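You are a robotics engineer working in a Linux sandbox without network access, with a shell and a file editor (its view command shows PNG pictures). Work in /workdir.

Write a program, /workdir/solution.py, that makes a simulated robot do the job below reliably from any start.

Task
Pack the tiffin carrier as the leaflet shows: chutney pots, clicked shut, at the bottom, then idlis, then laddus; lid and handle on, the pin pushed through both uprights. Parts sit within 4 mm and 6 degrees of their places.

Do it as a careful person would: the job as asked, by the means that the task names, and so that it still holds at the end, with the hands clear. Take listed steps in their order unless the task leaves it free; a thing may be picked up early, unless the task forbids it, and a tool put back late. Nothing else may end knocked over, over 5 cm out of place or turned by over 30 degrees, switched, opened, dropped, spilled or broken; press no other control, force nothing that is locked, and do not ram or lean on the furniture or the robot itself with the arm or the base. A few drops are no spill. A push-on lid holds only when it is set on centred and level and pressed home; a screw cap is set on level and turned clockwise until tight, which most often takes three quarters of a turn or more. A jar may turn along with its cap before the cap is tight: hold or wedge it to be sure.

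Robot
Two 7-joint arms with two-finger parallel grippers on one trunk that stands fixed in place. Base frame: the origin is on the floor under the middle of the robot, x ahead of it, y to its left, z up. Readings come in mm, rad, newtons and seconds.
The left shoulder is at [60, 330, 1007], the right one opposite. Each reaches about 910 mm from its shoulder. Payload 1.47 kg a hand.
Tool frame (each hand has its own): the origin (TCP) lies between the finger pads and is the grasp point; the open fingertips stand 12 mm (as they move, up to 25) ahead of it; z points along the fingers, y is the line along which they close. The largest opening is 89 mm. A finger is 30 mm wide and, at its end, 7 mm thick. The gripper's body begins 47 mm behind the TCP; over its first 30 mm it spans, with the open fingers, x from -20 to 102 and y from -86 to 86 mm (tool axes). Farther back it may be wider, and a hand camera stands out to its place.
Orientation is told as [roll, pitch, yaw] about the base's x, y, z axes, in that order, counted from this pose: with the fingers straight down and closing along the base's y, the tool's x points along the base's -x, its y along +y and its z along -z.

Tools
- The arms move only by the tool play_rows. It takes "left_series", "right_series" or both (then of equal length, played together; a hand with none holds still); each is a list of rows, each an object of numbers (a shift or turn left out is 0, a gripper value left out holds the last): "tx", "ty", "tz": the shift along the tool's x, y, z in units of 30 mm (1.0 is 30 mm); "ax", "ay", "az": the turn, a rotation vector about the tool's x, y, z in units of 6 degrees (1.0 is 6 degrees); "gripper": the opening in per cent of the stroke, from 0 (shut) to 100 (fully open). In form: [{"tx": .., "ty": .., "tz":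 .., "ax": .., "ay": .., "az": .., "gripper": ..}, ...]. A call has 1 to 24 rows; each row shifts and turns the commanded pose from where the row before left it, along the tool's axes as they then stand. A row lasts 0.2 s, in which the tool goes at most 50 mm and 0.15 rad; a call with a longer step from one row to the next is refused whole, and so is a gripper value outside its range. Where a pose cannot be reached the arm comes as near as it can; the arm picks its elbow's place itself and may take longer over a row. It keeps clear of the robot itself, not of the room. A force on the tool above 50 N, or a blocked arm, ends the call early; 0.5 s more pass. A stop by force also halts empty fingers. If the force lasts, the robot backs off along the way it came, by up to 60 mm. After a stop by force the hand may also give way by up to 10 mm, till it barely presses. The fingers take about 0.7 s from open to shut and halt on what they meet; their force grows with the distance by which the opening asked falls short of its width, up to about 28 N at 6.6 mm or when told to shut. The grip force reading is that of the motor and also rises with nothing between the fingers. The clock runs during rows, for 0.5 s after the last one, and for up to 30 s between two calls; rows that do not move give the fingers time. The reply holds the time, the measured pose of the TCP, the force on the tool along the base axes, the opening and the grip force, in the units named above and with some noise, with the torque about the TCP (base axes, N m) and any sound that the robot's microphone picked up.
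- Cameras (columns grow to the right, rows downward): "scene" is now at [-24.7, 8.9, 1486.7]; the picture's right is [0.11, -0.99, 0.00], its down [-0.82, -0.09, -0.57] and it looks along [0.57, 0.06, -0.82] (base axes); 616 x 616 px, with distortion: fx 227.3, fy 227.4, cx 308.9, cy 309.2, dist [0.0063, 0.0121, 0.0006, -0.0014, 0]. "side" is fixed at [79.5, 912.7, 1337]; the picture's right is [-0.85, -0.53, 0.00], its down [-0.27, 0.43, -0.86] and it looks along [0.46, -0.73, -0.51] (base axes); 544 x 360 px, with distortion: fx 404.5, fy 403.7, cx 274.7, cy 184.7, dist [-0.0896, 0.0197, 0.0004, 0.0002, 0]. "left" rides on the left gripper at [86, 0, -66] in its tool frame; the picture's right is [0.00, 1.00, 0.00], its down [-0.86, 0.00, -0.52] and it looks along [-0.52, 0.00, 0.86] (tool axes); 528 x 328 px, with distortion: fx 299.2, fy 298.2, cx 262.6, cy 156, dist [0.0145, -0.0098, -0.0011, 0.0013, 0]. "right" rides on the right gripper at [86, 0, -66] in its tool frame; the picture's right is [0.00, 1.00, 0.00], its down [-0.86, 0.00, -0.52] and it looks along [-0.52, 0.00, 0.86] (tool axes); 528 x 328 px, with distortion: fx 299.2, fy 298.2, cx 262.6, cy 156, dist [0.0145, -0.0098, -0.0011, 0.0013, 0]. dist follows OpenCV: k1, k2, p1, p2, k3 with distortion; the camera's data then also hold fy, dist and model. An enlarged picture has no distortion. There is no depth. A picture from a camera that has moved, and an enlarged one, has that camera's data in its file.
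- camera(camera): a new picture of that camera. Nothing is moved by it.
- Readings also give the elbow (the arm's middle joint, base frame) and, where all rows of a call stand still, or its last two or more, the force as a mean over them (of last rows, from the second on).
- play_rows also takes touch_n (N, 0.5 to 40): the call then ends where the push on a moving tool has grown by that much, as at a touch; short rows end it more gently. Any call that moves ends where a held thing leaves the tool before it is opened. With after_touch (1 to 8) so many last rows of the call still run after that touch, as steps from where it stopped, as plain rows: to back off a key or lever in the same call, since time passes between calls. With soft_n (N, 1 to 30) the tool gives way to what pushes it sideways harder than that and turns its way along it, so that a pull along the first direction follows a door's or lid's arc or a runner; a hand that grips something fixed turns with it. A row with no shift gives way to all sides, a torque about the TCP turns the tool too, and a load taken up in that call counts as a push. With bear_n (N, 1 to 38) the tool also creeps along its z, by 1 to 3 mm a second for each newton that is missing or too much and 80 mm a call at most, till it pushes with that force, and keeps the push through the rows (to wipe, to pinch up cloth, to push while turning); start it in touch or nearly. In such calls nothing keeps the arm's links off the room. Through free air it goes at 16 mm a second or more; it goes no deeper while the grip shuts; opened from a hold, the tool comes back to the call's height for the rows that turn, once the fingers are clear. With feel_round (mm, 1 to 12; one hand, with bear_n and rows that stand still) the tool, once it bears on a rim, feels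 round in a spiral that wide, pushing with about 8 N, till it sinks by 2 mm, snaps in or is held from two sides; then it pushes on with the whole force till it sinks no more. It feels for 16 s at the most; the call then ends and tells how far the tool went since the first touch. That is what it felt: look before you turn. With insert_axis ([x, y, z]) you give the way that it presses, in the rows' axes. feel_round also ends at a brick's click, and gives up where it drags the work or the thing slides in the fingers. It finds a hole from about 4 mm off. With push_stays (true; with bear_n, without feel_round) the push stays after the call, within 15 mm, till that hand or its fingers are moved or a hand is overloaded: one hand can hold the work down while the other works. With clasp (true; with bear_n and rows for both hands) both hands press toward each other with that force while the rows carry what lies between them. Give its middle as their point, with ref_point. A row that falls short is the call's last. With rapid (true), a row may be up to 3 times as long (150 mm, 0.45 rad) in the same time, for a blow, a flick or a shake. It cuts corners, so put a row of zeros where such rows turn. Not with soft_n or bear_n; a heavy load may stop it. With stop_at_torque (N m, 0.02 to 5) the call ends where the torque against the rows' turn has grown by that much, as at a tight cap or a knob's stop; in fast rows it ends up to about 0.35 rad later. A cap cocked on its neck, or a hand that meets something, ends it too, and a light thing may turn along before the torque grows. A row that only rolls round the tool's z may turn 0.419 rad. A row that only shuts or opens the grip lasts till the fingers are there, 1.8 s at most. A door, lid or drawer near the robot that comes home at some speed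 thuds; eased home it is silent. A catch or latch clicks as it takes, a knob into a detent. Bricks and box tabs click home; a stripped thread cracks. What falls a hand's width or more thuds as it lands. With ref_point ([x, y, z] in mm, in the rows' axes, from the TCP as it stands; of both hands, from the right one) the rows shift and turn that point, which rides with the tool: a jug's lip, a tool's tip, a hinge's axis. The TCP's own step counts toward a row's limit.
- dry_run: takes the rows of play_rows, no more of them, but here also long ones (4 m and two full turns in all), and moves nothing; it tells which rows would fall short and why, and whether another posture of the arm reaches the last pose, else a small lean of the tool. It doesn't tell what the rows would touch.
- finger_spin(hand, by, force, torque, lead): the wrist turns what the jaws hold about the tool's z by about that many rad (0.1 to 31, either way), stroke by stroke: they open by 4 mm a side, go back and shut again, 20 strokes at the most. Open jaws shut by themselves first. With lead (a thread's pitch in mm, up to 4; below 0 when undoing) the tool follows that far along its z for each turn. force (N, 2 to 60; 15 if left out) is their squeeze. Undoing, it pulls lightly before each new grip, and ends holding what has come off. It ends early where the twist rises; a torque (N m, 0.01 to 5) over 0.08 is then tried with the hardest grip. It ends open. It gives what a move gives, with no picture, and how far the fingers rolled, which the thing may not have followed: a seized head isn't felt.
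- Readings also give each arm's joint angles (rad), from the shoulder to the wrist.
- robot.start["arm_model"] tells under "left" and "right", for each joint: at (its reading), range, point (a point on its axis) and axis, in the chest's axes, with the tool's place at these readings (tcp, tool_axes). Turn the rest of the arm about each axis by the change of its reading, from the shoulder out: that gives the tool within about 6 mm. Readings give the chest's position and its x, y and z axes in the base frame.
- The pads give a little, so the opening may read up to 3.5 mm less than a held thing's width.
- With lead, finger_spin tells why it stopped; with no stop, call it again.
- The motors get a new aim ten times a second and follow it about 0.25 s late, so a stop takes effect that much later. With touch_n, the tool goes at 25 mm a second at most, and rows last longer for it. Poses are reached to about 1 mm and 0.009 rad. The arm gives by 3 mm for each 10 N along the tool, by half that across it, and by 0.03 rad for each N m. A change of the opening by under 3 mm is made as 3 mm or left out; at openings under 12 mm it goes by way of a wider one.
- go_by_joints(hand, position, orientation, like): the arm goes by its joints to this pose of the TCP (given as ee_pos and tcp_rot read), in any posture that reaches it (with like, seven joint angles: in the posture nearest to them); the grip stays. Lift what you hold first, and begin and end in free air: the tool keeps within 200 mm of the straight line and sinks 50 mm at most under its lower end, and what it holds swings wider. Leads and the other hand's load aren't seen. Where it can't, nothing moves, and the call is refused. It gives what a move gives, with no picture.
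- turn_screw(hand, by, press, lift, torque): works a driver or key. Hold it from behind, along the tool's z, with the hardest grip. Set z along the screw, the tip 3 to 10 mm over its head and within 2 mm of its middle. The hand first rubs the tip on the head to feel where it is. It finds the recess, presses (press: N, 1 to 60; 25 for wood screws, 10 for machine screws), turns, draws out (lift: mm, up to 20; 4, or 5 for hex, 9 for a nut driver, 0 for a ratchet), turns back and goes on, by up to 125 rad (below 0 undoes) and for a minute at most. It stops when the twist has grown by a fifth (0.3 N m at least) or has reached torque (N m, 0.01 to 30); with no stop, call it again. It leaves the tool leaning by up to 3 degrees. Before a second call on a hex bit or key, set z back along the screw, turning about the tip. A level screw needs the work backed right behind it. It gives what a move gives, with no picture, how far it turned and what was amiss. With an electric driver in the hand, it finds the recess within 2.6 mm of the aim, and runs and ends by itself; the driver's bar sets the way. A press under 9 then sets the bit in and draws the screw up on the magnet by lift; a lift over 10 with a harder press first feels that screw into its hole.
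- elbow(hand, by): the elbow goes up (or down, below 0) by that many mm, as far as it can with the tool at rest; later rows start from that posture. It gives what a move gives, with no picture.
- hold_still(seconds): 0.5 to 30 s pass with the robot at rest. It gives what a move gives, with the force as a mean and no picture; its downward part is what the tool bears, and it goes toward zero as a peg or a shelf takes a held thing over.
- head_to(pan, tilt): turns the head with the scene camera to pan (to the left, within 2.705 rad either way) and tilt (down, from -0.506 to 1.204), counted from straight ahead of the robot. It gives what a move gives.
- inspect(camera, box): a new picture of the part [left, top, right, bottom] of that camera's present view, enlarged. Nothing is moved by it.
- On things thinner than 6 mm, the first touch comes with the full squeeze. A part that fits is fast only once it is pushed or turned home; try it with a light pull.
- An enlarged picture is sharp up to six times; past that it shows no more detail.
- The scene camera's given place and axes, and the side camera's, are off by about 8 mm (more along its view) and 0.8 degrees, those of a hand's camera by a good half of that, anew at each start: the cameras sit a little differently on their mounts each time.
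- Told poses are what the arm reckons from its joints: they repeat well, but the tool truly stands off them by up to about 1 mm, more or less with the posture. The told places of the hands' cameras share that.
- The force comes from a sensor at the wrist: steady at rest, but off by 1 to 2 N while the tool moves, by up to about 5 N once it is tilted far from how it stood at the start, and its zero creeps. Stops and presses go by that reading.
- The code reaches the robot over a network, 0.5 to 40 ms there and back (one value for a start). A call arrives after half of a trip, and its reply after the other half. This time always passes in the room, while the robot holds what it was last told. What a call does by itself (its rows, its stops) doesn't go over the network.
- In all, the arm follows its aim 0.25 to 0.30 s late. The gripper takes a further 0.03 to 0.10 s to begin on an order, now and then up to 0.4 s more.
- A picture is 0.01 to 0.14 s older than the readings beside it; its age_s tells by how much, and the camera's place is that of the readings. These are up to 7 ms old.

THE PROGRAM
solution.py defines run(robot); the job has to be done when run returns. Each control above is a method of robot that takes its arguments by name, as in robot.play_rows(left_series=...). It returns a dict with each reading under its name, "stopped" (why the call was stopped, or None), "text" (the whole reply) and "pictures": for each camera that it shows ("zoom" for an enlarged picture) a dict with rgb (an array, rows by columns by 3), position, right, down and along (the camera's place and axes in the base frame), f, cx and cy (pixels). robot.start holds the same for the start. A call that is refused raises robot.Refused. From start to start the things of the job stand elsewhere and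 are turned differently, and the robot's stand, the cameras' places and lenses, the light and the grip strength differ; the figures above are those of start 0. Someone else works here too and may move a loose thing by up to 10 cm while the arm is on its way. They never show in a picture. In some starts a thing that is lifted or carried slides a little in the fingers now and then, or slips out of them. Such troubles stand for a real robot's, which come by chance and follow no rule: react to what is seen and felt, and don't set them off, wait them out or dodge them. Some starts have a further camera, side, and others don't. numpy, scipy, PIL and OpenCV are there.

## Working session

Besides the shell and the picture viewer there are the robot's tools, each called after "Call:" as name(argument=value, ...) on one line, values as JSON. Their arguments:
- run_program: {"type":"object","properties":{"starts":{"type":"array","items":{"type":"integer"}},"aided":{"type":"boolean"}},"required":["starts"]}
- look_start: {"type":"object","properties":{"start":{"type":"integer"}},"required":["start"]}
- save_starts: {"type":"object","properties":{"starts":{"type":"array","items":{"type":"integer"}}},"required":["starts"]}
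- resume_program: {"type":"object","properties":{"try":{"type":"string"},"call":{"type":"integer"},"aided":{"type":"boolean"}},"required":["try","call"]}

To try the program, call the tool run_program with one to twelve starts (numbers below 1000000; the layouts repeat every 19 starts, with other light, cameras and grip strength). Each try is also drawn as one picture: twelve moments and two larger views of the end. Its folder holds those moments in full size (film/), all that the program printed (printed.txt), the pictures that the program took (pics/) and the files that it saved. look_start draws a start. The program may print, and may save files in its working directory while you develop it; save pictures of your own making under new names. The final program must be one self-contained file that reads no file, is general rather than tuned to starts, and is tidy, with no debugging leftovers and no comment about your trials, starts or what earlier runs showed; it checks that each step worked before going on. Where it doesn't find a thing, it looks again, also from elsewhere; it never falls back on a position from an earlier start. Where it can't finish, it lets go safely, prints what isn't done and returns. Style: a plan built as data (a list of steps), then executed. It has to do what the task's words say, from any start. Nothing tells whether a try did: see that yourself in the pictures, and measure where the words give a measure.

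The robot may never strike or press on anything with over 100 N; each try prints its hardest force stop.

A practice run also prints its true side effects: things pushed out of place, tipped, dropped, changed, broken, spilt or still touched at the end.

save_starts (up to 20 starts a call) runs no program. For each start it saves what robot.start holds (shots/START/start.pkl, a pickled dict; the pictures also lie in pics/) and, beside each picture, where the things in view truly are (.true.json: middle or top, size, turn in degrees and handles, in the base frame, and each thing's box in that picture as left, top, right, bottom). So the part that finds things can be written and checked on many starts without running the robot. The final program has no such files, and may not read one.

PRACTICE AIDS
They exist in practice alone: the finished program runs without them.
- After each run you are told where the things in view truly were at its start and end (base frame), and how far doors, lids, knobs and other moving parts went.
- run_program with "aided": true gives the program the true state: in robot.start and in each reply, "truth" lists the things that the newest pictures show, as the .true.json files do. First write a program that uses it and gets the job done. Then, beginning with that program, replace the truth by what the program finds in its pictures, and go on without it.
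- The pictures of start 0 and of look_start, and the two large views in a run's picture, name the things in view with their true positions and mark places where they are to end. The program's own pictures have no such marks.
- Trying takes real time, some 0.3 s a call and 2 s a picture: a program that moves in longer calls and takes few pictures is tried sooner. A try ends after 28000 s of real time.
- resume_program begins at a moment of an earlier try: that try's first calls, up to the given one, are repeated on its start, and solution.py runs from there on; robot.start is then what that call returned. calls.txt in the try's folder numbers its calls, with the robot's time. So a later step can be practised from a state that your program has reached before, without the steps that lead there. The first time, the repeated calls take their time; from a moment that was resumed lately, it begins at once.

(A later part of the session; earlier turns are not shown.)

```bash
cd /workdir; cat src/g_job.py; cat dev/off.py dev/dbg.py
```

```text
# ---------------------------------------------------------------- the job

@dataclass
class Load:
    """A thing in a hand."""
    arm: Arm
    thing: Thing
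    inside: Pose                               # the thing in the tool frame
    taken_at: Pose                             # the tool's pose when it gripped

    @property
    def points(self):
        return self.inside(np.vstack(SOLIDS[self.thing.kind])[::5])


class Job:
    """The robot at its table. The public methods are the actions of the plan."""

    def __init__(self, robot):
        readings = dict(robot.start)
        self.arms = [Arm(robot, readings, side) for side in ("left", "right")]
        self.eyes, self.world, self.load = Eyes(robot), None, None
        self.attempt = 0

    # ---- moving about

    def _park(self, arm):
        home = np.array([380.0, np.sign(arm.shoulder[1]) * 340.0, 1200.0])
        if np.linalg.norm(arm.pose.p - home) < 30.0:
            return
        if self.world is None:
            arm.grip(min(arm.width, 30.0))
            arm.go(arm.aim.raised(max(0.0, home[2] - arm.aim.p[2])) if abs(arm.aim.p[1]) > 450 else arm.aim)
        goal = tool_pose(home, 120.0 if arm.twist(arm.pose) < 0 else 240.0)
        arm.drive(self._flight(arm, goal))
        arm.tuck()

    def _flight(self, arm, goal):
        """Rows that lead up, across over everything, and down to a pose."""
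        if self.world is None:
            return arm.route(goal)
        load = self.load.points if self.load and self.load.arm is arm else None
        ends = [arm.within_reach(max(pose, cruising(self.world, pose, load), key=lambda p: p.p[2])) for pose in (arm.aim, goal)]
        stops = [pose for pose, end in zip(ends, (arm.aim, goal)) if np.linalg.norm(pose.p - end.p) > 3.0]
        rows = arm.route(*stops, goal)
        return [arm.within_reach(row) for row in rows[:-1]] + [goal]

    def _travel(self, arm, goal, opening=None):
        for other in self.arms:
            if other is not arm:
                self._park(other)
        nearby = apart(arm.aim.p, goal.p) < 12.0 and arm.aim.angle_to(goal) < 8.0
        arm.drive(arm.route(goal) if nearby else self._flight(arm, goal), opening)
        if cruising(self.world, goal).p[2] < goal.p[2] + 5.0:
            arm.tuck()

    def _hover(self, arm, tool, higher=0.0, opening=None):
        """Goes to the height of passage over a tool pose."""
        load = self.load.points if self.load else None
        self._travel(arm, arm.within_reach(cruising(self.world, tool, load).raised(higher)), opening)

    # ---- looking

    def look_at_table(self, _step):
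        """Calibrates the cameras and finds the things."""
        self.world = None
        for arm in self.arms[::-1]:
            self._park(arm)
        self.eyes.mounting.clear()
        tiles = self.eyes.by_head()
        self.eyes.learn_tint("scene", tiles)
        front = table_top(tiles, TABLE_HEIGHT)[:, 0].min()
        middle = np.array([np.clip(front + 170.0, 430.0, 530.0) + 25.0 * self.attempt, 60.0, TABLE_HEIGHT])
        views, heights = [], []
        for arm in self.arms:
            seen, height = self.eyes.calibrate(arm, middle + [0, np.sign(arm.shoulder[1]) * 235.0, 0])
            views, heights = views + seen[::2], heights + [height]
            self._park(arm)
        middle[2] = np.mean(heights)
        self.eyes.mounting["scene"] = calibrate_head(tiles, views, middle)
        self.world = World(table_top(tiles, middle[2]))
        self.world.take_in(tiles)
        for kind, count in self.world.missing.items():
            if count:
                self._look_around(kind)
        if not self.world.packed("frame"):
            raise Trouble("the frame was not found")

    def _look_around(self, kind):
        """Looks for missing things with the hand cameras, from all over the table."""
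        front = self.world.top[:, 0].min()
        for y, x, yaw in ((120, 350, 180), (450, 350, 120), (450, 120, 240), (120, 120, 180),
                          (-100, 120, 180), (-350, 120, 120), (-350, 350, 240), (-100, 350, 180)):
            if not self.world.missing[kind]:
                return
            arm = self.arms[y < 0]
            self._travel(arm, arm.within_reach(viewpoint([front + x, y, self.world.z], 380.0, yaw, 22.0)), STROKE)
            self.world.take_in([self.eyes.by_hand(arm)])

    def _survey(self):
        """Finds the carrier and all loose things anew."""
        for arm in self.arms:
            self._park(arm)
        tiles, world = self.eyes.by_head(), self.world
        frame = world.packed("frame")
        world.things = world.loose("leaflet") + (world.packed() if world.packed("tin") else [])
        if world.packed() and not world.measure_carrier(tiles, 9.0):
            world.measure_carrier(tiles, 110.0, 45.0)
        world.take_in(tiles)
        if not world.packed():
            world.things += frame
        self._face_frame()

    def _face_frame(self):
        """The frame looks the same from both ends; its x is taken to point to the side of the pin's knob."""
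        frame = self.world.frame
        if not self.world.packed("pot") and abs(wrap(frame.pose.yaw - CARRIER_YAW)) > 90.0:
            frame.pose = frame.pose * standing([0, 0, 0], 180.0)

    def _look_at_carrier(self, arm, reach=7.0, turn=4.0):
        """A picture of the carrier from where the hand is, by which the carrier and the hand's load are measured."""
        world, load = self.world, self.load
        clouds = [world.tier.pose(circle(TIN_OUTER, TIN_HEIGHT if world.tier.kind == "tin" else 4.0, 1.0))]
        if arm.pose.p[2] > world.skyline:
            clouds.append(world.frame.pose(block([-64, -8, 170], [64, 8, 180])))
        view = self.eyes.by_hand(arm, surround(clouds + ([arm.pose(load.points)] if load else []), 8.0))
        if load:
            self._measure_load([view])
            view.hide(load.thing.solids, 1.5)
        if not world.measure_carrier([view], reach, turn):
            raise Trouble("the carrier is not where it was")
        return view

    def _measure_load(self, views):
        load = self.load
        kind, tool = load.thing.kind, load.arm.pose
        pose = search(views[0], OUTLINES[kind], tool * load.inside, square(4.5, 1.5, [tool.R[:, 0], UP]), step=1.5)
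        pose, support, _ = fit(views, OUTLINES[kind], pose, GRIPS[kind].play, reach=2.0)
        if support * min(1.0, 4 * colour_share(views, kind, pose)) < 0.7 * SIGNS[kind].sure:
            raise Trouble(f"the {kind} is not in the fingers as it should be")
        load.thing.pose, load.inside = pose, tool.inverse() * pose

    def _find(self, arm, thing, reach=8.0, turn=6.0):
        """Measures a thing from where the hand is. Returns whether it was there."""
        view = self.eyes.by_hand(arm, surround(thing.solids, reach + 6.0))
        view.hide([solid for other in self.world.packed(*SMALL) if other is not thing and other.pose.p[2] > thing.pose.p[2] + 5
                   and other.pose.p[2] < thing.pose.p[2] + 40 for solid in other.solids])
        pose, sureness = locate([view], thing.kind, thing.pose, reach, turn)
        if sureness > 0.85 * SIGNS[thing.kind].sure:
            thing.pose = pose
        return sureness > 0.85 * SIGNS[thing.kind].sure

    # ---- taking and giving

    def _close(self, arm, kind):
        """Shuts the fingers on a thing: fully on a hard one, and on food till they just hold it."""
        width = GRIPS[kind].width
        if kind not in FOOD:
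            arm.grip(0.0, wait=1)
            if abs(arm.width - width) > (2.0 if kind == "frame" else 3.5):
                raise Trouble(f"the fingers did not close on the {kind}")
            return
        asked = width - 2.3
        for _ in range(4):
            arm.grip(asked, wait=3)
            squeeze = self._steady_squeeze(arm)
            if squeeze > 1.3:
                return
            asked -= 1.3 if squeeze < 0.4 else 0.7
            arm.grip(asked + 9.0)
        raise Trouble(f"the fingers did not find the {kind}")

    @staticmethod
    def _steady_squeeze(arm):
        before = arm.squeeze
        for _ in range(4):
            arm.force()
            if abs(arm.squeeze - before) < 0.6:
                break
            before = arm.squeeze
        return arm.squeeze

    def _holding(self):
        arm, kind = self.load.arm, self.load.thing.kind
        return arm.squeeze > 0.5 and arm.width > GRIPS[kind].width - (2.0 if kind == "frame" else 8.0 if kind in FOOD else 4.0)

    def _pick(self, move):
        arm, thing, grip = move.arm, move.thing, GRIPS[move.thing.kind]
        self._travel(arm, (thing.pose * move.grasp).raised(LIFT), grip.width + grip.room)
        if not self._find(arm, thing):
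            raise Trouble(f"the {thing.kind} is not where it was")
        goal = thing.pose * move.grasp
        if arm.feel(goal, via=[goal.raised(LIFT - 8.0)]) > 2.5:
            raise Trouble(f"the fingers met something on their way to the {thing.kind}")
        self._close(arm, thing.kind)
        inside = arm.pose.inverse() * thing.pose
        inside.p[1] = move.grasp.inverse().p[1]
        self.load = Load(arm, thing, inside, arm.pose)
        arm.go(arm.aim.raised(LIFT), speed=120.0)
        if not self._holding():
            raise Trouble(f"the {thing.kind} slipped from the fingers")

    def _let_go(self, rise=LIFT):
        load, self.load = self.load, None
        load.thing.pose = load.arm.pose * load.inside
        load.thing.pose = standing(load.thing.pose.p, load.thing.pose.yaw)
        load.arm.grip(load.arm.width + GRIPS[load.thing.kind].release, wait=1)
        load.arm.go(load.arm.within_reach(load.arm.aim.raised(rise)), speed=120.0)

    def _set_down(self, goal):
        """Sets the load down on the table with the tool at that pose."""
        arm, soft = self.load.arm, self.load.thing.kind in FOOD
        self._travel(arm, goal.raised(LIFT))
        arm.feel(goal, 2.5 if soft else 4.0, beyond=0.0 if soft else 3.0)
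        self._let_go()

    def recover(self):
        """Puts back what is held, clears the hands and looks at the table again."""
        for arm in self.arms:
            arm.aim = arm.pose
            if self.world and arm.aim.p[2] < self.world.skyline + 20.0 and not (self.load and self.load.arm is arm):
                arm.follow(arm.route(arm.within_reach(arm.aim.raised(LIFT)), speed=80.0))
        if self.load and self._holding():
            arm = self.load.arm
            arm.follow(arm.route(arm.within_reach(arm.aim.raised(20.0)), speed=80.0))
            self._set_down(self.load.taken_at)
        self.load = None
        if self.world:
            self._survey()

    # ---- the steps

    def stand_carrier(self, _step):
        """Carries the frame, with what is in it, to where both hands can work on it."""
        world, goal = self.world, carrier_spot(self.world, self.arms)
        if apart(goal.p, world.frame.pose.p) > 1.0 or abs(wrap(goal.yaw - world.frame.pose.yaw, 180)) > 8.0:
            for looked in (False, True):
                plan = plan_carry(world, self.arms, goal)
                if plan is None:
                    raise Trouble("no hand can carry the frame")
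                arm, hold, way = plan
                self._hover(arm, way[0] * hold, 0.0 if looked else 30.0, GRIPS["frame"].room)
                self._look_at_carrier(arm)
            start = world.frame.pose * hold
            if arm.feel(start, via=[start.raised(36.0)]) > 2.5:
                raise Trouble("the fingers met something on their way to the upright")
            self._close(arm, "frame")
            try:
                arm.drive(arm.route(start.raised(6.0), speed=20.0) + [(pose * hold).raised(6.0) for pose in way[1:]])
            finally:
                arm.feel(arm.aim.raised(start.p[2] - arm.aim.p[2] - 1.0), beyond=6.0)
                arm.grip(GRIPS["frame"].room, wait=1)
                moved = arm.pose * hold.inverse()
                world.move_carrier(world.frame, standing([*moved.p[:2], world.z], moved.yaw))
            self._hover(arm, arm.aim, 30.0)
            self._look_at_carrier(arm, 9.0, 8.0)
        self._face_frame()

    def _choose(self, step):
        """The easiest way to bring a thing to the step's place; one that is out of reach is fetched first."""
        world = self.world
        if not world.loose(step.kind):
            self._look_around(step.kind)
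        things = sorted(world.loose(step.kind), key=lambda thing: apart(thing.pose.p, world.frame.pose.p))
        if not things:
            raise Trouble(f"no {step.kind} was found")
        for thing in things[:1] if world.frame.gap_to(things[0].pose.p) < 0 else things:
            move = plan_move(world, self.arms, thing, world.seat(step.kind, step.spot))
            if move:
                return move
        for place in free_spots(world, self.arms, things[0])[:12:3]:
            move = plan_move(world, self.arms, things[0], place.raised(16.0 if step.kind == "pin" else 0.0))
            if move:
                self._pick(move)
                self._set_down(place * move.spin * self.load.inside.inverse())
                move = plan_move(world, self.arms, things[0], world.seat(step.kind, step.spot))
                if move:
                    return move
        raise Trouble(f"no hand can bring the {step.kind} to its place")

    def _aim(self, step, move):
        """The tool's pose that puts the load in its place."""
        return self.world.seat(step.kind, step.spot) * move.spin * self.load.inside.inverse()

    def _sight(self, step, move):
        """Measures the load and its place from where the hand is."""
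        view = self._look_at_carrier(move.arm)
        if step.kind == "cap" and move.arm.pose.p[2] < self.world.skyline:
            pot = self.world.pot_at(self.world.seat(step.kind, step.spot))
            view.hide([solid for cap in self.world.packed("cap") for solid in cap.solids])
            pose, sureness = locate([view], "pot", pot.pose, 3.0, 0.0)
            pot.pose = pose if sureness > SIGNS["pot"].sure else pot.pose

    def _lower(self, step, move):
        """Lowers the load into its place, and tries a little aside where it comes to rest too high."""
        arm, world, soft = move.arm, self.world, step.kind in FOOD
        for nudge in NUDGES[step.kind in SMALL]:
            goal = self._aim(step, move).shifted(world.frame.pose.R @ nudge)
            inward = unit((world.tier.pose.p - goal.p) * [1, 1, 0] + 1e-9) * (2.0 if step.kind in SMALL else 0.0)
            height = arm.aim.p[2] - goal.p[2]
            arm.settle(goal.raised(min(height, LIFT) if step.kind in SMALL else height).shifted(inward))
            via = [goal.raised(11.0).shifted(inward)] if inward.any() and height > 15.0 else []
            short = arm.feel(goal.raised(0.5 if soft else 0.0), 2.5 if soft else 4.0, 0.0 if soft else 6.0, via)
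            if short < (5.0 if step.kind == "cap" else 3.0):
                return
            arm.go(arm.aim.raised(max(8.0, LIFT - short) if step.kind in SMALL else 8.0), speed=80.0)
            self._measure_load([self.eyes.by_hand(arm, surround([arm.pose(self.load.points)], 8.0))])
        raise Trouble(f"the {step.kind} does not go down into its place")

    def _snap_shut(self, arm, cap):
        """Presses a cap that lies on its pot home with the shut fingers."""
        yaw, lean, _ = tool_angles(arm.aim)
        tool = tool_pose(cap.pose([0, 0, CAP_HEIGHT]), yaw, lean) * Pose([np.clip(2.0 * lean, -10, 10), 0, -tip_ahead(0.0)])
        self._travel(arm, tool.raised(LIFT), 0.0)
        snapped = abs(arm.feel(tool, beyond=6.0)) < 6.0 and arm.press((16.0, 22.0, 28.0))
        arm.go(arm.aim.raised(LIFT), speed=120.0)
        arm.grip(60.0)
        if not snapped:
            raise Trouble("the cap does not click shut")

    def _check(self, arm, thing, step):
        """Looks whether a thing sits in its place, and counts it as packed if so."""
        place = self.world.seat(step.kind, step.spot)
        thing.pose = Pose([*thing.pose.p[:2], place.p[2]], thing.pose.R)
        if not self._find(arm, thing):
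            raise Trouble(f"the {step.kind} is not seen in its place")
        if apart(thing.pose.p, place.p) > TOLERANCE:
            raise Trouble(f"the {step.kind} sits {apart(thing.pose.p, place.p):.1f} mm from its place")
        thing.packed = True

    def pack(self, step):
        """Brings a thing to its place in the carrier."""
        move = self._choose(step)
        arm = move.arm
        if step.kind not in SMALL:
            self._hover(arm, self.world.seat(step.kind, step.spot) * move.spin * move.grasp, 25.0, 60.0)
            self._look_at_carrier(arm)
        self._pick(move)
        self._hover(arm, self._aim(step, move))
        self._sight(step, move)
        if step.kind in SMALL:
            self._travel(arm, self._aim(step, move).raised(LIFT))
            self._sight(step, move)
        self._lower(step, move)
        shut = step.kind != "cap" or arm.press((14.0, 19.0))
        self._let_go()
        if not shut:
            self._snap_shut(arm, move.thing)
        self._check(arm, move.thing, step)

    def _watch_pin(self, watcher):
        """Measures the pin and the uprights with the other hand's camera. Returns their poses."""
        world, load = self.world, self.load
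        hand = [load.arm.pose(block(*corners, 8.0)) for corners in hand_boxes(load.arm.width)]
        spot, views = world.frame.pose([30, 0, HOLE_HEIGHT]), []
        for pose in lookouts(world, watcher, spot, [np.vstack(hand), *world.obstacles(but=load.thing)]):
            watcher.drive(self._flight(watcher, pose), STROKE)
            views.append(self.eyes.by_hand(watcher, world.frame.pose(block([-75, -15, 140], [150, 15, 190], 50))))
            views[-1].hide(hand)
        outline = functools.partial(upright_outline, above=HOLE_HEIGHT - 5.5)
        frame, support, _ = fit(views, outline, world.frame.pose, (2, 2, 2, 0, 0, 2))
        pin = load.arm.pose * load.inside
        pin = search(views[0], shaft_outline, pin, square(6, 1.5, [UP]), step=1.5)
        pin, pin_support, _ = fit(views, shaft_outline, pin, (3, 3, 3, 0, 3, 3))
        if min(support, pin_support) < 0.3:
            raise Trouble("the pin and the holes are not seen clearly")
        return pin, frame

    def lock(self, step):
        """Pushes the pin through both uprights."""
        world, move = self.world, self._choose(step)
        arm, watcher = move.arm, self.arms[move.arm is self.arms[0]]
        self._hover(arm, world.seat("pin", step.spot) * move.spin * move.grasp, 25.0, 60.0)
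        self._look_at_carrier(arm)
        self._pick(move)
        drawn = Pose([-(PIN_TIP - step.spot.p[0] + UPRIGHT + 12.0), 0, 0])
        self._travel(arm, world.seat("pin", step.spot) * drawn * self.load.inside.inverse())
        pin, frame = self._watch_pin(watcher)
        goal = frame * step.spot * pin.inverse() * arm.pose
        along = (frame * step.spot).R[:, 0]
        arm.settle(goal.shifted(drawn.p[0] * along))
        free = arm.force()
        for depth in (20.0, 124.0, 146.0, -drawn.p[0]):
            short = arm.feel(goal.shifted((drawn.p[0] + depth) * along), 4.0)
            print("pin", depth, short, arm.force() - free)
        self._let_go()
        self._check(arm, move.thing, step)

    def clear_hands(self, _step):
        for arm in self.arms:
            self._park(arm)


# ---------------------------------------------------------------- the plan

TOLERANCE = 3.0
ATTEMPTS = 5
NUDGES = {                                     # in the frame's axes, for large things and for small ones
    False: [(0, 0, 0), (1.5, 0, 0), (-1.5, 0, 0), (0, 2, 0), (0, -2, 0), (3, 0, 0), (-3, 0, 0)],
    True: [(0, 0, 0), (0, 0, 0)],
}


@dataclass(frozen=True)
class Step:
    name: str
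    action: object
    kind: str = None
    spot: Pose = None                          # the thing's place in the frame


def tin(level):
    return Step(f"put tin {level + 1} in the frame", Job.pack, "tin", Pose([0, 0, FRAME_FLOOR + level * TIN_PITCH]))


def three(verb, kind, level, radius, over_floor=0.0):
    height = FRAME_FLOOR + level * TIN_PITCH + TIN_FLOOR + over_floor
    return [Step(f"{verb} {kind} {number}", Job.pack, kind, standing(radius * heading(azimuth) + height * UP, azimuth))
            for number, azimuth in enumerate((90, 210, 330), 1)]


PLAN = [
    Step("look at the table", Job.look_at_table),
    Step("stand the frame within reach", Job.stand_carrier),
    tin(0),
    *three("pack", "pot", 0, 29.6),
    *three("click on", "cap", 0, 29.6, POT_HEIGHT - 5.0),
    Step("stand the carrier within reach of the tray", Job.stand_carrier),
    tin(1),
    *three("pack", "idli", 1, 29.3),
    tin(2),
    *three("pack", "laddu", 2, 24.0),
    Step("put the lid on", Job.pack, "lid", Pose([0, 0, 135.0])),
    Step("put the handle on", Job.pack, "handle", Pose([0, 0, 154.0])),
    Step("push the pin through", Job.lock, "pin", standing([82.5, 0, HOLE_HEIGHT], 180.0)),
    Step("clear the hands", Job.clear_hands),
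]


def carry_out(job, step):
    """Tries a step till it is done. Returns whether it is."""
    for job.attempt in range(ATTEMPTS):
        try:
            if job.attempt:
                job.recover()
            step.action(job, step)
            return True
        except Trouble as trouble:
            print(f"{step.name}: {trouble}")
    return False


def run(robot):
    job = Job(robot)
    for number, step in enumerate(PLAN):
        if not carry_out(job, step):
            print("Not done:", "; ".join(rest.name for rest in PLAN[number:]))
            job.recover()
            return
    print("The carrier is packed.")
import sys,pickle,glob,json; sys.path.insert(0,'/workdir')
exec(''.join(open(f).read() for f in sorted(glob.glob('/workdir/src/*.py')))+open('/workdir/dev/dbg.py').read())
def load(f):
    d=pickle.load(open(f if f.endswith('.pkl') else f+'.pkl','rb')); R=d['tR']
    v=View(dict(rgb=d['rgb'],position=d['tC'],right=R[:,0],down=R[:,1],along=R[:,2],f=d['f'],cx=d['c'][0],cy=d['c'][1])); v.camera=Pose(d['C'],d['R'])
    if d['tool'] is not None: v.tool=Pose(*d['tool']); v.opening=d['opening']
    v.table=d.get('table')
    if d.get('clear') is not None: v.clear=d['clear']
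    return v
def startview(i,c):
    p=pickle.load(open(f'/workdir/shots/{i}/start.pkl','rb'))['pictures'][c]
    K=np.array([[p['f'],0,p['cx']],[0,p['fy'],p['cy']],[0,0,1]]); K2=K.copy(); K2[1,1]=p['f']
    return View(dict(p,rgb=cv2.undistort(p['rgb'],K,p['dist'],None,K2)))
def draw(v,lines,k=2,gain=1.0,col=(0,255,255)):
    im=cv2.resize(np.clip(v.rgb[:,:,::-1]*gain,0,255).astype(np.uint8),None,fx=k,fy=k,interpolation=cv2.INTER_CUBIC)
    for P in lines:
        for q in (v.pixels(np.atleast_2d(P))+.5)*k-.5:
            if abs(q).max()<1e4: cv2.circle(im,tuple(int(a) for a in (q*16).round()),10,col,-1,cv2.LINE_AA,4)
    return im
def sheet(ims,cols,out='/tmp/a.png'):
    H=max(i.shape[0] for i in ims);W=max(i.shape[1] for i in ims); M=np.zeros((-(-len(ims)//cols)*H,cols*W,3),np.uint8)
    for k,i in enumerate(ims): M[k//cols*H:k//cols*H+i.shape[0],k%cols*W:k%cols*W+i.shape[1]]=i if i.ndim==3 else i[...,None]
    cv2.imwrite(out,M)
def label(im,t):
    im=np.ascontiguousarray(im); cv2.putText(im,str(t),(3,14),0,0.5,(0,255,255),1); return im
def gradn(v,P,Tn,sig=0.8):
    if not hasattr(v,'_g'):
        L=cv2.GaussianBlur(np.log(v.rgb+10),(0,0),sig); v._g=(cv2.Sobel(L,-1,1,0)/8,cv2.Sobel(L,-1,0,1)/8)
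    a=v.pixels(P); t=v.pixels(P+Tn)-a; t/=np.linalg.norm(t,axis=-1,keepdims=True); a=a.astype(np.float32)
    gx,gy=(cv2.remap(g,a[...,0],a[...,1],cv2.INTER_LINEAR) for g in v._g)
    return np.sqrt(((gx*t[...,1:]-gy*t[...,:1])**2).mean(-1))
def rzmap(vs,c,rs,zs):
    th=np.radians(np.arange(0,360,3)); out=np.zeros((len(zs),len(rs)))
    for i,z in enumerate(zs):
        P=np.stack([c[0]+np.outer(rs,np.cos(th)),c[1]+np.outer(rs,np.sin(th)),np.full((len(rs),len(th)),z)],-1); T=np.stack([-np.sin(th),np.cos(th),0*th],-1)*.1
        out[i]=sum(np.tanh(gradn(v,P,T)/.05).mean(1) for v in vs)/len(vs)
    return out
def plane(v,O,ax,ay,w,h,k,gain=1.5,step=5):
    O,ax,ay=map(np.array,(O,ax,ay)); U,V=np.meshgrid(np.arange(w[0],w[1],1/k),np.arange(h[0],h[1],1/k))
    uv=v.pixels(O+U[...,None]*ax+V[...,None]*ay).astype(np.float32)
    im=np.clip(cv2.remap(v.rgb,uv[...,0],uv[...,1],cv2.INTER_CUBIC)[:,:,::-1]*gain,0,255).astype(np.uint8).copy()
    for a in range(int(np.ceil(w[0]/step))*step,int(w[1]),step):
        x=int((a-w[0])*k); cv2.putText(im,str(a),(x-8,im.shape[0]-3),0,.35,(0,255,255))
        for b in range(int(np.ceil(h[0]/step))*step,int(h[1]),step): cv2.circle(im,(x,int((b-h[0])*k)),1,(0,255,255),-1)
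    for b in range(int(np.ceil(h[0]/step))*step,int(h[1]),step): cv2.putText(im,str(b),(0,int((b-h[0])*k)+4),0,.35,(0,255,255))
    return im

def show(v,items,k=1,gain=1.0):
    return draw(v,[p(o(p.inverse()(v.camera.p))[::2,:3]) for o,p in items],k,gain)
SETS=sorted(glob.glob('/workdir/runs/013_*'))+['/workdir/runs/012_start22']
import os
NAMES={'frame':'frame','tin':'tin','pot':'pot','idli':'idli','laddu':'laddu','lid':'lid','handle':'handle','pin':'pin'}
def truths(things):
    out=[]
    for t in things:
        k=[n for n in NAMES if n in t['name'].split()]
        if not k: continue
        k=k[0]; c=np.array([*t['centre'][:2],t['foot_top_z'][0]],float); y=t['yaw']
        if k=='pin': y=y-90; c[2]=t['centre'][2]
        out.append((k,standing(c,y)))
    return out
def calview(d,name,side,cal):
    v=load(f'{d}/{name}'); p,R,z,col=cal[d,side]; v.camera=v.told*Pose(p,R); v.table=col; return v
def hide_fingers(v):
    v.hide([v.tool(block(*b,100)) for b in finger_boxes(v.opening)])

# ======== development only ========
import pickle,time,sys
np.set_printoptions(precision=1,suppress=True,linewidth=170)
def dump(name,v):
    cv2.imwrite(name+'.jpg',v.rgb[:,:,::-1].astype(np.uint8))
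    pickle.dump(dict(rgb=v.rgb.astype(np.uint8),C=v.camera.p,R=v.camera.R,tC=v.told.p,tR=v.told.R,f=v.f,c=v.centre,tool=(v.tool.p,v.tool.R) if hasattr(v,'tool') else None,opening=getattr(v,'opening',None)),open(name+'.pkl','wb'))
def ball(P,r): return np.array(P,float)+r*np.vstack([np.eye(3),-np.eye(3)])
class Spy:
    def __init__(s,r): s.r=r; s.start=r.start; s.Refused=r.Refused; s.n=0; s.log=open('log.txt','w'); s.truth=None
    def __getattr__(s,name):
        def f(**k):
            s.n+=1; r=getattr(s.r,name)(**k)
            if 'truth' in r: s.truth=r['truth']
            t=[l for l in r['text'].split('\n') if not l.startswith(('left_','right_','chest','head','t:','left joints','right joints'))]
            h='left' if 'left_series' in k or k.get('hand')=='left' else 'right' if 'right_series' in k or k.get('hand')=='right' else None
            o={a:b for a,b in k.items() if 'series' not in a}
            if h: print(s.n,name,h[0],len(k.get(h+'_series',[])),o,'t',r['t'],r[h+'_ee_pos'],np.degrees(r[h+'_tcp_rot'])[::-1],'F',r[h+'_force'],'w',r[h+'_width'],r[h+'_gripper_force'],'q',np.degrees(r[h+'_joint angles']).round().astype(int),t or '',file=s.log,flush=True)
            elif name=='hold_still': print(s.n,name,r['left_force'],r['right_force'],t or '',file=s.log,flush=True)
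            else: print(s.n,name,o,file=s.log,flush=True)
            return r
        return f
```

Call:
run_program(starts=[19,21])

```text
start 19: the program ran to its end; ended at 9 s after 10 calls; force stops 0; side effects: none; picture: runs/024_start19/film.png
truly, at the start (base frame, mm): tiffin carrier frame middle [632.0, 66.0, 830.0], turned -94.0 degrees; tiffin tin middle [727.0, 236.0, 764.0], turned -114.0 degrees; tiffin tin middle [700.0, 453.0, 764.0], turned -94.0 degrees; tiffin tin middle [532.0, 516.0, 764.0], turned 103.0 degrees; green chutney pot middle [510.0, 304.0, 755.0], turned 73.0 degrees; small idli middle [739.0, -88.0, 755.0], turned -74.0 degrees; boondi laddu middle [670.0, -113.0, 761.0], turned -74.0 degrees; green chutney pot middle [536.0, 184.0, 755.0], turned 71.0 degrees; small idli middle [760.0, -162.0, 755.0], turned -74.0 degrees; boondi laddu middle [690.0, -182.0, 761.0], turned -74.0 degrees; green chutney pot middle [498.0, 88.0, 755.0], turned -150.0 degrees; small idli middle [782.0, -236.0, 755.0], turned -74.0 degrees; boondi laddu middle [710.0, -251.0, 761.0], turned -74.0 degrees; tiffin lid middle [482.0, -44.0, 749.0], turned 0.0 degrees; tiffin handle middle [455.0, -383.0, 769.0], turned -8.0 degrees; tiffin locking pin middle [496.0, -232.0, 756.0], turned -169.0 degrees
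truly, at the end (base frame, mm): tiffin carrier frame middle [632.0, 66.0, 830.0], turned -94.0 degrees; tiffin tin middle [727.0, 236.0, 764.0], turned -114.0 degrees; tiffin tin middle [700.0, 453.0, 764.0], turned -94.0 degrees; tiffin tin middle [532.0, 516.0, 764.0], turned 103.0 degrees; green chutney pot middle [510.0, 304.0, 755.0], turned 73.0 degrees; small idli middle [739.0, -88.0, 755.0], turned -74.0 degrees; boondi laddu middle [670.0, -113.0, 761.0], turned -74.0 degrees; green chutney pot middle [536.0, 184.0, 755.0], turned 71.0 degrees; small idli middle [760.0, -162.0, 755.0], turned -74.0 degrees; boondi laddu middle [690.0, -182.0, 761.0], turned -74.0 degrees; green chutney pot middle [498.0, 88.0, 755.0], turned -150.0 degrees; small idli middle [782.0, -236.0, 755.0], turned -74.0 degrees; boondi laddu middle [710.0, -251.0, 761.0], turned -74.0 degrees; tiffin lid middle [482.0, -44.0, 749.0], turned 0.0 degrees; tiffin handle middle [455.0, -383.0, 769.0], turned -8.0 degrees; tiffin locking pin middle [496.0, -232.0, 756.0], turned -169.0 degrees
look at the table: the right hand was stopped on its way: stopped in row 6 (right hand): the arm was blocked (upper arm on something outside); the commanded pose is now the measured one
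look at the table: the right hand was stopped on its way: stopped in row 2 (right hand): the arm was blocked (upper arm on something outside); the commanded pose is now the measured one
look at the table: the right hand was stopped on its way: stopped in row 2 (right hand): the arm was blocked (upper arm on something outside); the commanded pose is now the measured one
look at the table: the right hand was stopped on its way: stopped in row 2 (right hand): the arm was blocked (upper arm on something outside); the commanded pose is now the measured one
look at the table: the right hand was stopped on its way: stopped in row 2 (right hand): the arm was blocked (upper arm on something outside); the commanded pose is now the measured one
Not done: look at the table; stand the frame within reach

start 21: the program ran to its end; ended at 111 s after 59 calls; force stops 0; side effects: none; picture: runs/024_start21/film.png
truly, at the start (base frame, mm): tiffin carrier frame middle [706.0, 133.0, 830.0], turned 157.0 degrees; tiffin tin middle [684.0, 308.0, 764.0], turned -78.0 degrees; tiffin tin middle [657.0, 524.0, 764.0], turned -130.0 degrees; tiffin tin middle [462.0, 561.0, 764.0], turned -30.0 degrees; green chutney pot middle [550.0, 340.0, 755.0], turned -113.0 degrees; small idli middle [714.0, -6.0, 755.0], turned -88.0 degrees; boondi laddu middle [641.0, -14.0, 761.0], turned -88.0 degrees; green chutney pot middle [502.0, 258.0, 755.0], turned -58.0 degrees; small idli middle [717.0, -83.0, 755.0], turned -88.0 degrees; boondi laddu middle [644.0, -86.0, 761.0], turned -88.0 degrees; green chutney pot middle [558.0, 184.0, 755.0], turned -8.0 degrees; small idli middle [720.0, -160.0, 755.0], turned -88.0 degrees; boondi laddu middle [647.0, -157.0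, 761.0], turned -88.0 degrees; tiffin lid middle [498.0, 30.0, 749.0], turned -95.0 degrees; tiffin handle middle [651.0, -275.0, 769.0], turned -179.0 degrees; tiffin locking pin middle [504.0, -252.0, 756.0], turned 177.0 degrees
truly, at the end (base frame, mm): tiffin carrier frame middle [606.0, 103.0, 830.0], turned 90.0 degrees; tiffin tin middle [684.0, 308.0, 764.0], turned -78.0 degrees; tiffin tin middle [657.0, 524.0, 764.0], turned -130.0 degrees; tiffin tin middle [462.0, 561.0, 764.0], turned -30.0 degrees; green chutney pot middle [550.0, 340.0, 755.0], turned -113.0 degrees; small idli middle [714.0, -6.0, 755.0], turned -88.0 degrees; boondi laddu middle [641.0, -14.0, 761.0], turned -88.0 degrees; green chutney pot middle [502.0, 258.0, 755.0], turned -58.0 degrees; small idli middle [717.0, -83.0, 755.0], turned -88.0 degrees; boondi laddu middle [644.0, -86.0, 761.0], turned -88.0 degrees; green chutney pot middle [558.0, 184.0, 755.0], turned -8.0 degrees; small idli middle [720.0, -160.0, 755.0], turned -88.0 degrees; boondi laddu middle [647.0, -157.0, 761.0], turned -88.0 degrees; tiffin lid middle [498.0, 30.0, 749.0], turned -95.0 degrees; tiffin handle middle [651.0, -275.0, 769.0], turned -179.0 degrees; tiffin locking pin middle [504.0, -252.0, 756.0], turned 177.0 degrees
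The carrier is packed.
```

```bash
cd /workdir; cat runs/024_start19/log.txt | cut -c1-260; echo; cut -c1-220 runs/024_start21/log.txt
```

```text
===== 0 look at the table call 0 t 0 cpu 1
1 play r 1  t 1.2 [ 415.7 -841.2  997.4] [-0.1  0.1  0. ] F [0.2 0.  0. ] w 29.5 0.0 
2 play r 8  t 2.9 [ 414.7 -841.3 1110. ] [-0.2 -0.4 -0.6] F [0.  0.1 0.2] w 29.5 0.1 ['right hand out of reach, approached as far as the arm can: row 5 (row 5: th', 'the right upper arm leant on something, up to 81 N', 'hardest press of base, trunk or arm so f
!!! TROUBLE the right hand was stopped on its way: stopped in row 6 (right hand): the arm was blocked (upper arm on something outside); the commanded pose is now the measured one
3 play r 1  t 3.6 [ 414.6 -841.3 1108.6] [-0.2 -0.3 -0.5] F [0.1 0.  0. ] w 29.5 0.0 ['hardest press of base, trunk or arm so far: 41 N', 'stops so far: 1']
4 play r 5  t 4.5 [ 414.2 -840.5 1111. ] [-0.2 -0.3 -0.5] F [-0.1  0.   0.2] w 29.5 0.0 ['right hand out of reach, approached as far as the arm can: row 1 (row 1: th', 'the right upper arm leant on something, up to 28 N', 'hardest press of base, trunk or arm s
!!! TROUBLE the right hand was stopped on its way: stopped in row 2 (right hand): the arm was blocked (upper arm on something outside); the commanded pose is now the measured one
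5 play r 1  t 5.2 [ 414.1 -840.7 1110.4] [-0.2 -0.3 -0.5] F [-0.1  0.   0. ] w 29.5 0.1 ['hardest press of base, trunk or arm so far: 41 N', 'stops so far: 2']
6 play r 5  t 6.0 [ 413.5 -839.7 1112.2] [-0.2 -0.3 -0.5] F [-0.1  0.2  0.3] w 29.5 0.0 ['right hand out of reach, approached as far as the arm can: row 1 (row 1: th', 'the right upper arm leant on something, up to 33 N', 'hardest press of base, trunk or arm s
!!! TROUBLE the right hand was stopped on its way: stopped in row 2 (right hand): the arm was blocked (upper arm on something outside); the commanded pose is now the measured one
7 play r 1  t 6.8 [ 413.4 -839.9 1111.9] [-0.2 -0.3 -0.5] F [0.1 0.  0. ] w 29.5 0.0 ['hardest press of base, trunk or arm so far: 41 N', 'stops so far: 3']
8 play r 5  t 7.6 [ 412.9 -840.  1111.1] [-0.2 -0.1 -0.3] F [-0.1 -0.3 -0.7] w 29.5 0.0 ['right hand out of reach, approached as far as the arm can: row 1 (row 1: th', 'the right upper arm leant on something, up to 31 N', 'hardest press of base, trunk or arm s
!!! TROUBLE the right hand was stopped on its way: stopped in row 2 (right hand): the arm was blocked (upper arm on something outside); the commanded pose is now the measured one
9 play r 1  t 8.4 [ 413.2 -839.6 1113.3] [-0.2 -0.3 -0.5] F [-0.1  0.1  0. ] w 29.5 0.1 ['hardest press of base, trunk or arm so far: 41 N', 'stops so far: 4']
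10 play r 5  t 9.2 [ 412.7 -839.2 1112.3] [-0.2 -0.2 -0.3] F [ 0.  -0.4 -1.1] w 29.5 0.1 ['right hand out of reach, approached as far as the arm can: row 2 (row 2: th', 'the right upper arm leant on something, up to 33 N', 'hardest press of base, trunk or arm 
!!! TROUBLE the right hand was stopped on its way: stopped in row 2 (right hand): the arm was blocked (upper arm on something outside); the commanded pose is now the measured one

===== 0 look at the table call 0 t 0 cpu 1
1 play r 1  t 1.2 [ 383.9  -77.2 1101.5] [ 0.1 -0.1  0. ] F [ 0.   0.  -0.1] w 29.6 0.1 
2 play r 1  t 2.0 [ 383.9  -77.2 1101.5] [ 0.1 -0.1  0. ] F [-0.1  0.   0.1] w 29.6 0.1 
3 play r 19  t 6.4 [ 379.9 -340.7 1200. ] [-120.     0.2   -0.1] F [ 0.1  0.2 -0.5] w 29.6 0.0 
4 play l 1  t 7.8 [ 503.7  331.1 1035.7] [0. 0. 0.] F [-0.1  0.2 -0.2] w 29.6 0.0 
5 play l 24  t 13.2 [ 503.9  330.8 1035.7] [169.2  -0.2   0.1] F [0.  0.2 0.2] w 29.6 0.0 
6 play l 24  t 18.5 [ 503.7  331.8 1035.5] [-16.   -0.2   0.1] F [0.2 0.1 0.1] w 29.6 0.1 
7 play l 3  t 19.9 [ 503.4  330.1 1035.4] [-0.1  0.2 -0.2] F [-0.1  0.1  0.4] w 29.6 0.3 
8 play l 18  t 24.1 [ 380.3  340.1 1199.6] [-119.9   -0.1   -0.1] F [-0.2  0.3 -0.4] w 29.6 0.1 
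9 head_to {'pan': 0.1, 'tilt': 0.95}
10 PIC scene
11 PIC scene
12 PIC scene
13 PIC scene
14 play l 10  t 28.3 [471.  390.9 999.7] [-60.    0.2   0.1] F [ 0.3  0.1 -0.2] w 59.6 0.1 
15 PIC left
16 PIC left
17 play l 5  t 29.9 [ 519.9  306.6 1012.4] [-59.5  19.9   0.5] F [ 0.  -0.1  0. ] w 59.6 0.1 
18 PIC left
19 play l 19  t 34.4 [ 640.6  294.6 1007.7] [180.    0.2   0.1] F [0.  0.  0.1] w 59.6 0.0 
20 PIC left
21 play l 5  t 36.0 [ 539.8  295.4 1011.7] [-180.    20.     0.2] F [-0.1  0.3 -0.3] w 59.6 0.1 
22 elbo l 0 {'hand': 'left', 'by': 100.0} t 37.0 [ 539.9  295.3 1011.7] [179.9  19.9   0.1] F [-0.1  0.2  0.1] w 59.6 0.0 ['left hand out of reach, approached as far as the arm can: row 1']
23 PIC left
24 play l 18  t 41.2 [ 519.9  283.3 1011.6] [60.1 20.   0.1] F [-0.2  0.  -0.2] w 59.6 0.1 
25 PIC left
26 play l 5  t 42.9 [470.1 198.8 999. ] [60.2 -0.2 -0.2] F [ 0.1  0.  -0.2] w 59.6 0.1 
27 PIC left
    fit outline [469.5 394.4 997.8] yaw 120.0 tilt 0.2 d [-0.2  1.3 -0.3] sup 0.97 share 1.00
    fit outline [471.  390.8 999.7] yaw 120.0 tilt 0.2 d [ 0.  -0.1  0. ] sup 0.97 share 1.00
28 play l 1  t 45.9 [470.3 199.2 998.9] [60.2 -0.2 -0.2] F [-0.1  0.3  0.1] w 29.6 0.0 
29 play l 1  t 46.7 [470.3 199.2 998.9] [60.2 -0.2 -0.2] F [0. 0. 0.] w 29.6 0.0 
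30 play l 10  t 49.2 [ 380.   339.4 1200.7] [119.9   0.    0. ] F [ 0.  -0.1 -0.1] w 29.6 0.1 
31 play r 11  t 52.0 [470.2 -78.4 998.4] [-59.9  -0.1  -0.4] F [ 0.3 -0.3  0.7] w 59.6 0.0 
32 PIC right
33 PIC right
34 play r 5  t 53.7 [ 519.5 -164.5 1011.7] [-59.8  20.1   0.2] F [ 0.  -0.3  0.5] w 59.6 0.1 
35 PIC right
36 play r 19  t 58.1 [ 641.8 -174.5 1008.3] [179.8   0.2  -0.1] F [-0.1 -0.2  0.4] w 59.6 0.0 
37 PIC right
38 play r 5  t 59.7 [ 538.5 -175.3 1011.8] [179.9  20.    0.2] F [-0.2 -0.3 -0.1] w 59.6 0.0 
39 PIC right
40 play r 18  t 63.9 [ 519.9 -186.5 1011.5] [60.1 20.  -0.1] F [0.1 0.5 0.2] w 59.6 0.1 
41 PIC right
42 play r 5  t 65.5 [ 470.2 -271.   998.6] [60.   0.   0.1] F [0.3 0.  0.2] w 59.6 0.0 
43 PIC right
    fit outline [469.7 -77.8 994.1] yaw 120.1 tilt 0.4 d [-0.6  0.8 -0.9] sup 0.90 share 1.00
    fit outline [470.2 -78.4 998.4] yaw 120.1 tilt 0.4 d [-0. -0.  0.] sup 0.93 share 1.00
44 play r 1  t 68.5 [ 470.5 -270.7  998.8] [60.   0.1  0.1] F [0.4 0.2 0.2] w 29.6 0.0 
45 play r 1  t 69.3 [ 470.5 -270.7  998.8] [60.   0.1  0.1] F [0.2 0.3 0.2] w 29.6 0.2 
46 play r 11  t 72.2 [ 380.2 -340.2 1200.9] [120.1   0.1   0.1] F [0.  0.5 0.3] w 29.6 0.1 
47 elbo r 0 {'hand': 'right', 'by': 100.0} t 73.3 [ 380.3 -340.  1200.4] [120.    0.1   0.2] F [0.1 0.  0.3] w 29.6 0.0 ['right hand out of reach, approached as far as the arm can: row 1']
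===== 1 stand the frame within reach call 47 t 73.3 cpu 22
48 play l 19  t 94.7 [648.  157.2 987.4] [-113.1   -0.1   -0.1] F [ 0.2  0.1 -0.1] w 25.6 0.1 
49 PIC left
    fit disc_outline [704.8 132.6 739.7] yaw -23.0 tilt 0.0 d [ 1.3 -0.2  0. ] sup 0.95 share 1.00
    fit upright_outline [704.8 132.6 739.7] yaw -23.4 tilt 0.0 d [ 0. -0.  0.] sup 0.61 share 1.00
50 play l 1  t 95.7 [647.9 157.3 958.4] [-113.2   -0.1   -0.1] F [ 0.1 -0.1  0.1] w 25.6 0.1 
51 PIC left
    fit disc_outline [704.3 132.6 739.7] yaw -23.4 tilt 0.0 d [ 1.1 -0.1  0. ] sup 0.94 share 1.00
    fit upright_outline [704.3 132.6 739.7] yaw -23.3 tilt 0.0 d [ 0. -0.  0.] sup 0.46 share 0.79
52 play l 9 {'touch_n': 4.0} t 98.8 [647.4 157.6 911.3] [-113.2   -0.1   -0.1] F [ 0.   0.1 -0.1] w 25.6 0.0 
53 play l 2  t 100.1 [647.4 157.6 911.4] [-113.2   -0.1   -0.1] F [-0.1  0.3  0.1] w 2.8 25.0 
54 play l 23  t 105.3 [604.8 165.  918.4] [-179.9    0.1   -0.1] F [ 0.1  0.5 -4.2] w 2.8 25.5 
55 play l 8 {'touch_n': 4.0} t 107.2 [605.9 165.1 911.5] [-179.8    0.1    0.2] F [ 0.2  0.1 -2.8] w 2.8 25.5 ['stopped in row 7 (left hand): the force on the tool changed by as much as w']
56 play l 2  t 108.4 [606.  165.1 911.4] [-179.8    0.    -0.3] F [ 0.2  0.2 -0.1] w 26.0 0.0 
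57 play l 4  t 109.7 [605.6 164.9 987.8] [-179.8    0.    -0.2] F [ 0.1  0.2 -0.1] w 26.0 0.0 
58 elbo l 0 {'hand': 'left', 'by': 100.0} t 111.3 [605.2 164.8 987.5] [-179.8    0.    -0.2] F [ 0.1  0.  -0.2] w 26.0 0.0 ['left hand out of reach, approached as far as the arm can: row 1']
59 PIC left
    fit disc_outline [604.9 104.  739.7] yaw -89.8 tilt 0.0 d [ 0.2 -1.5  0. ] sup 0.93 share 1.00
    fit upright_outline [604.9 104.  739.7] yaw -89.8 tilt 0.0 d [ 0. -0.  0.] sup 0.68 share 1.00
```

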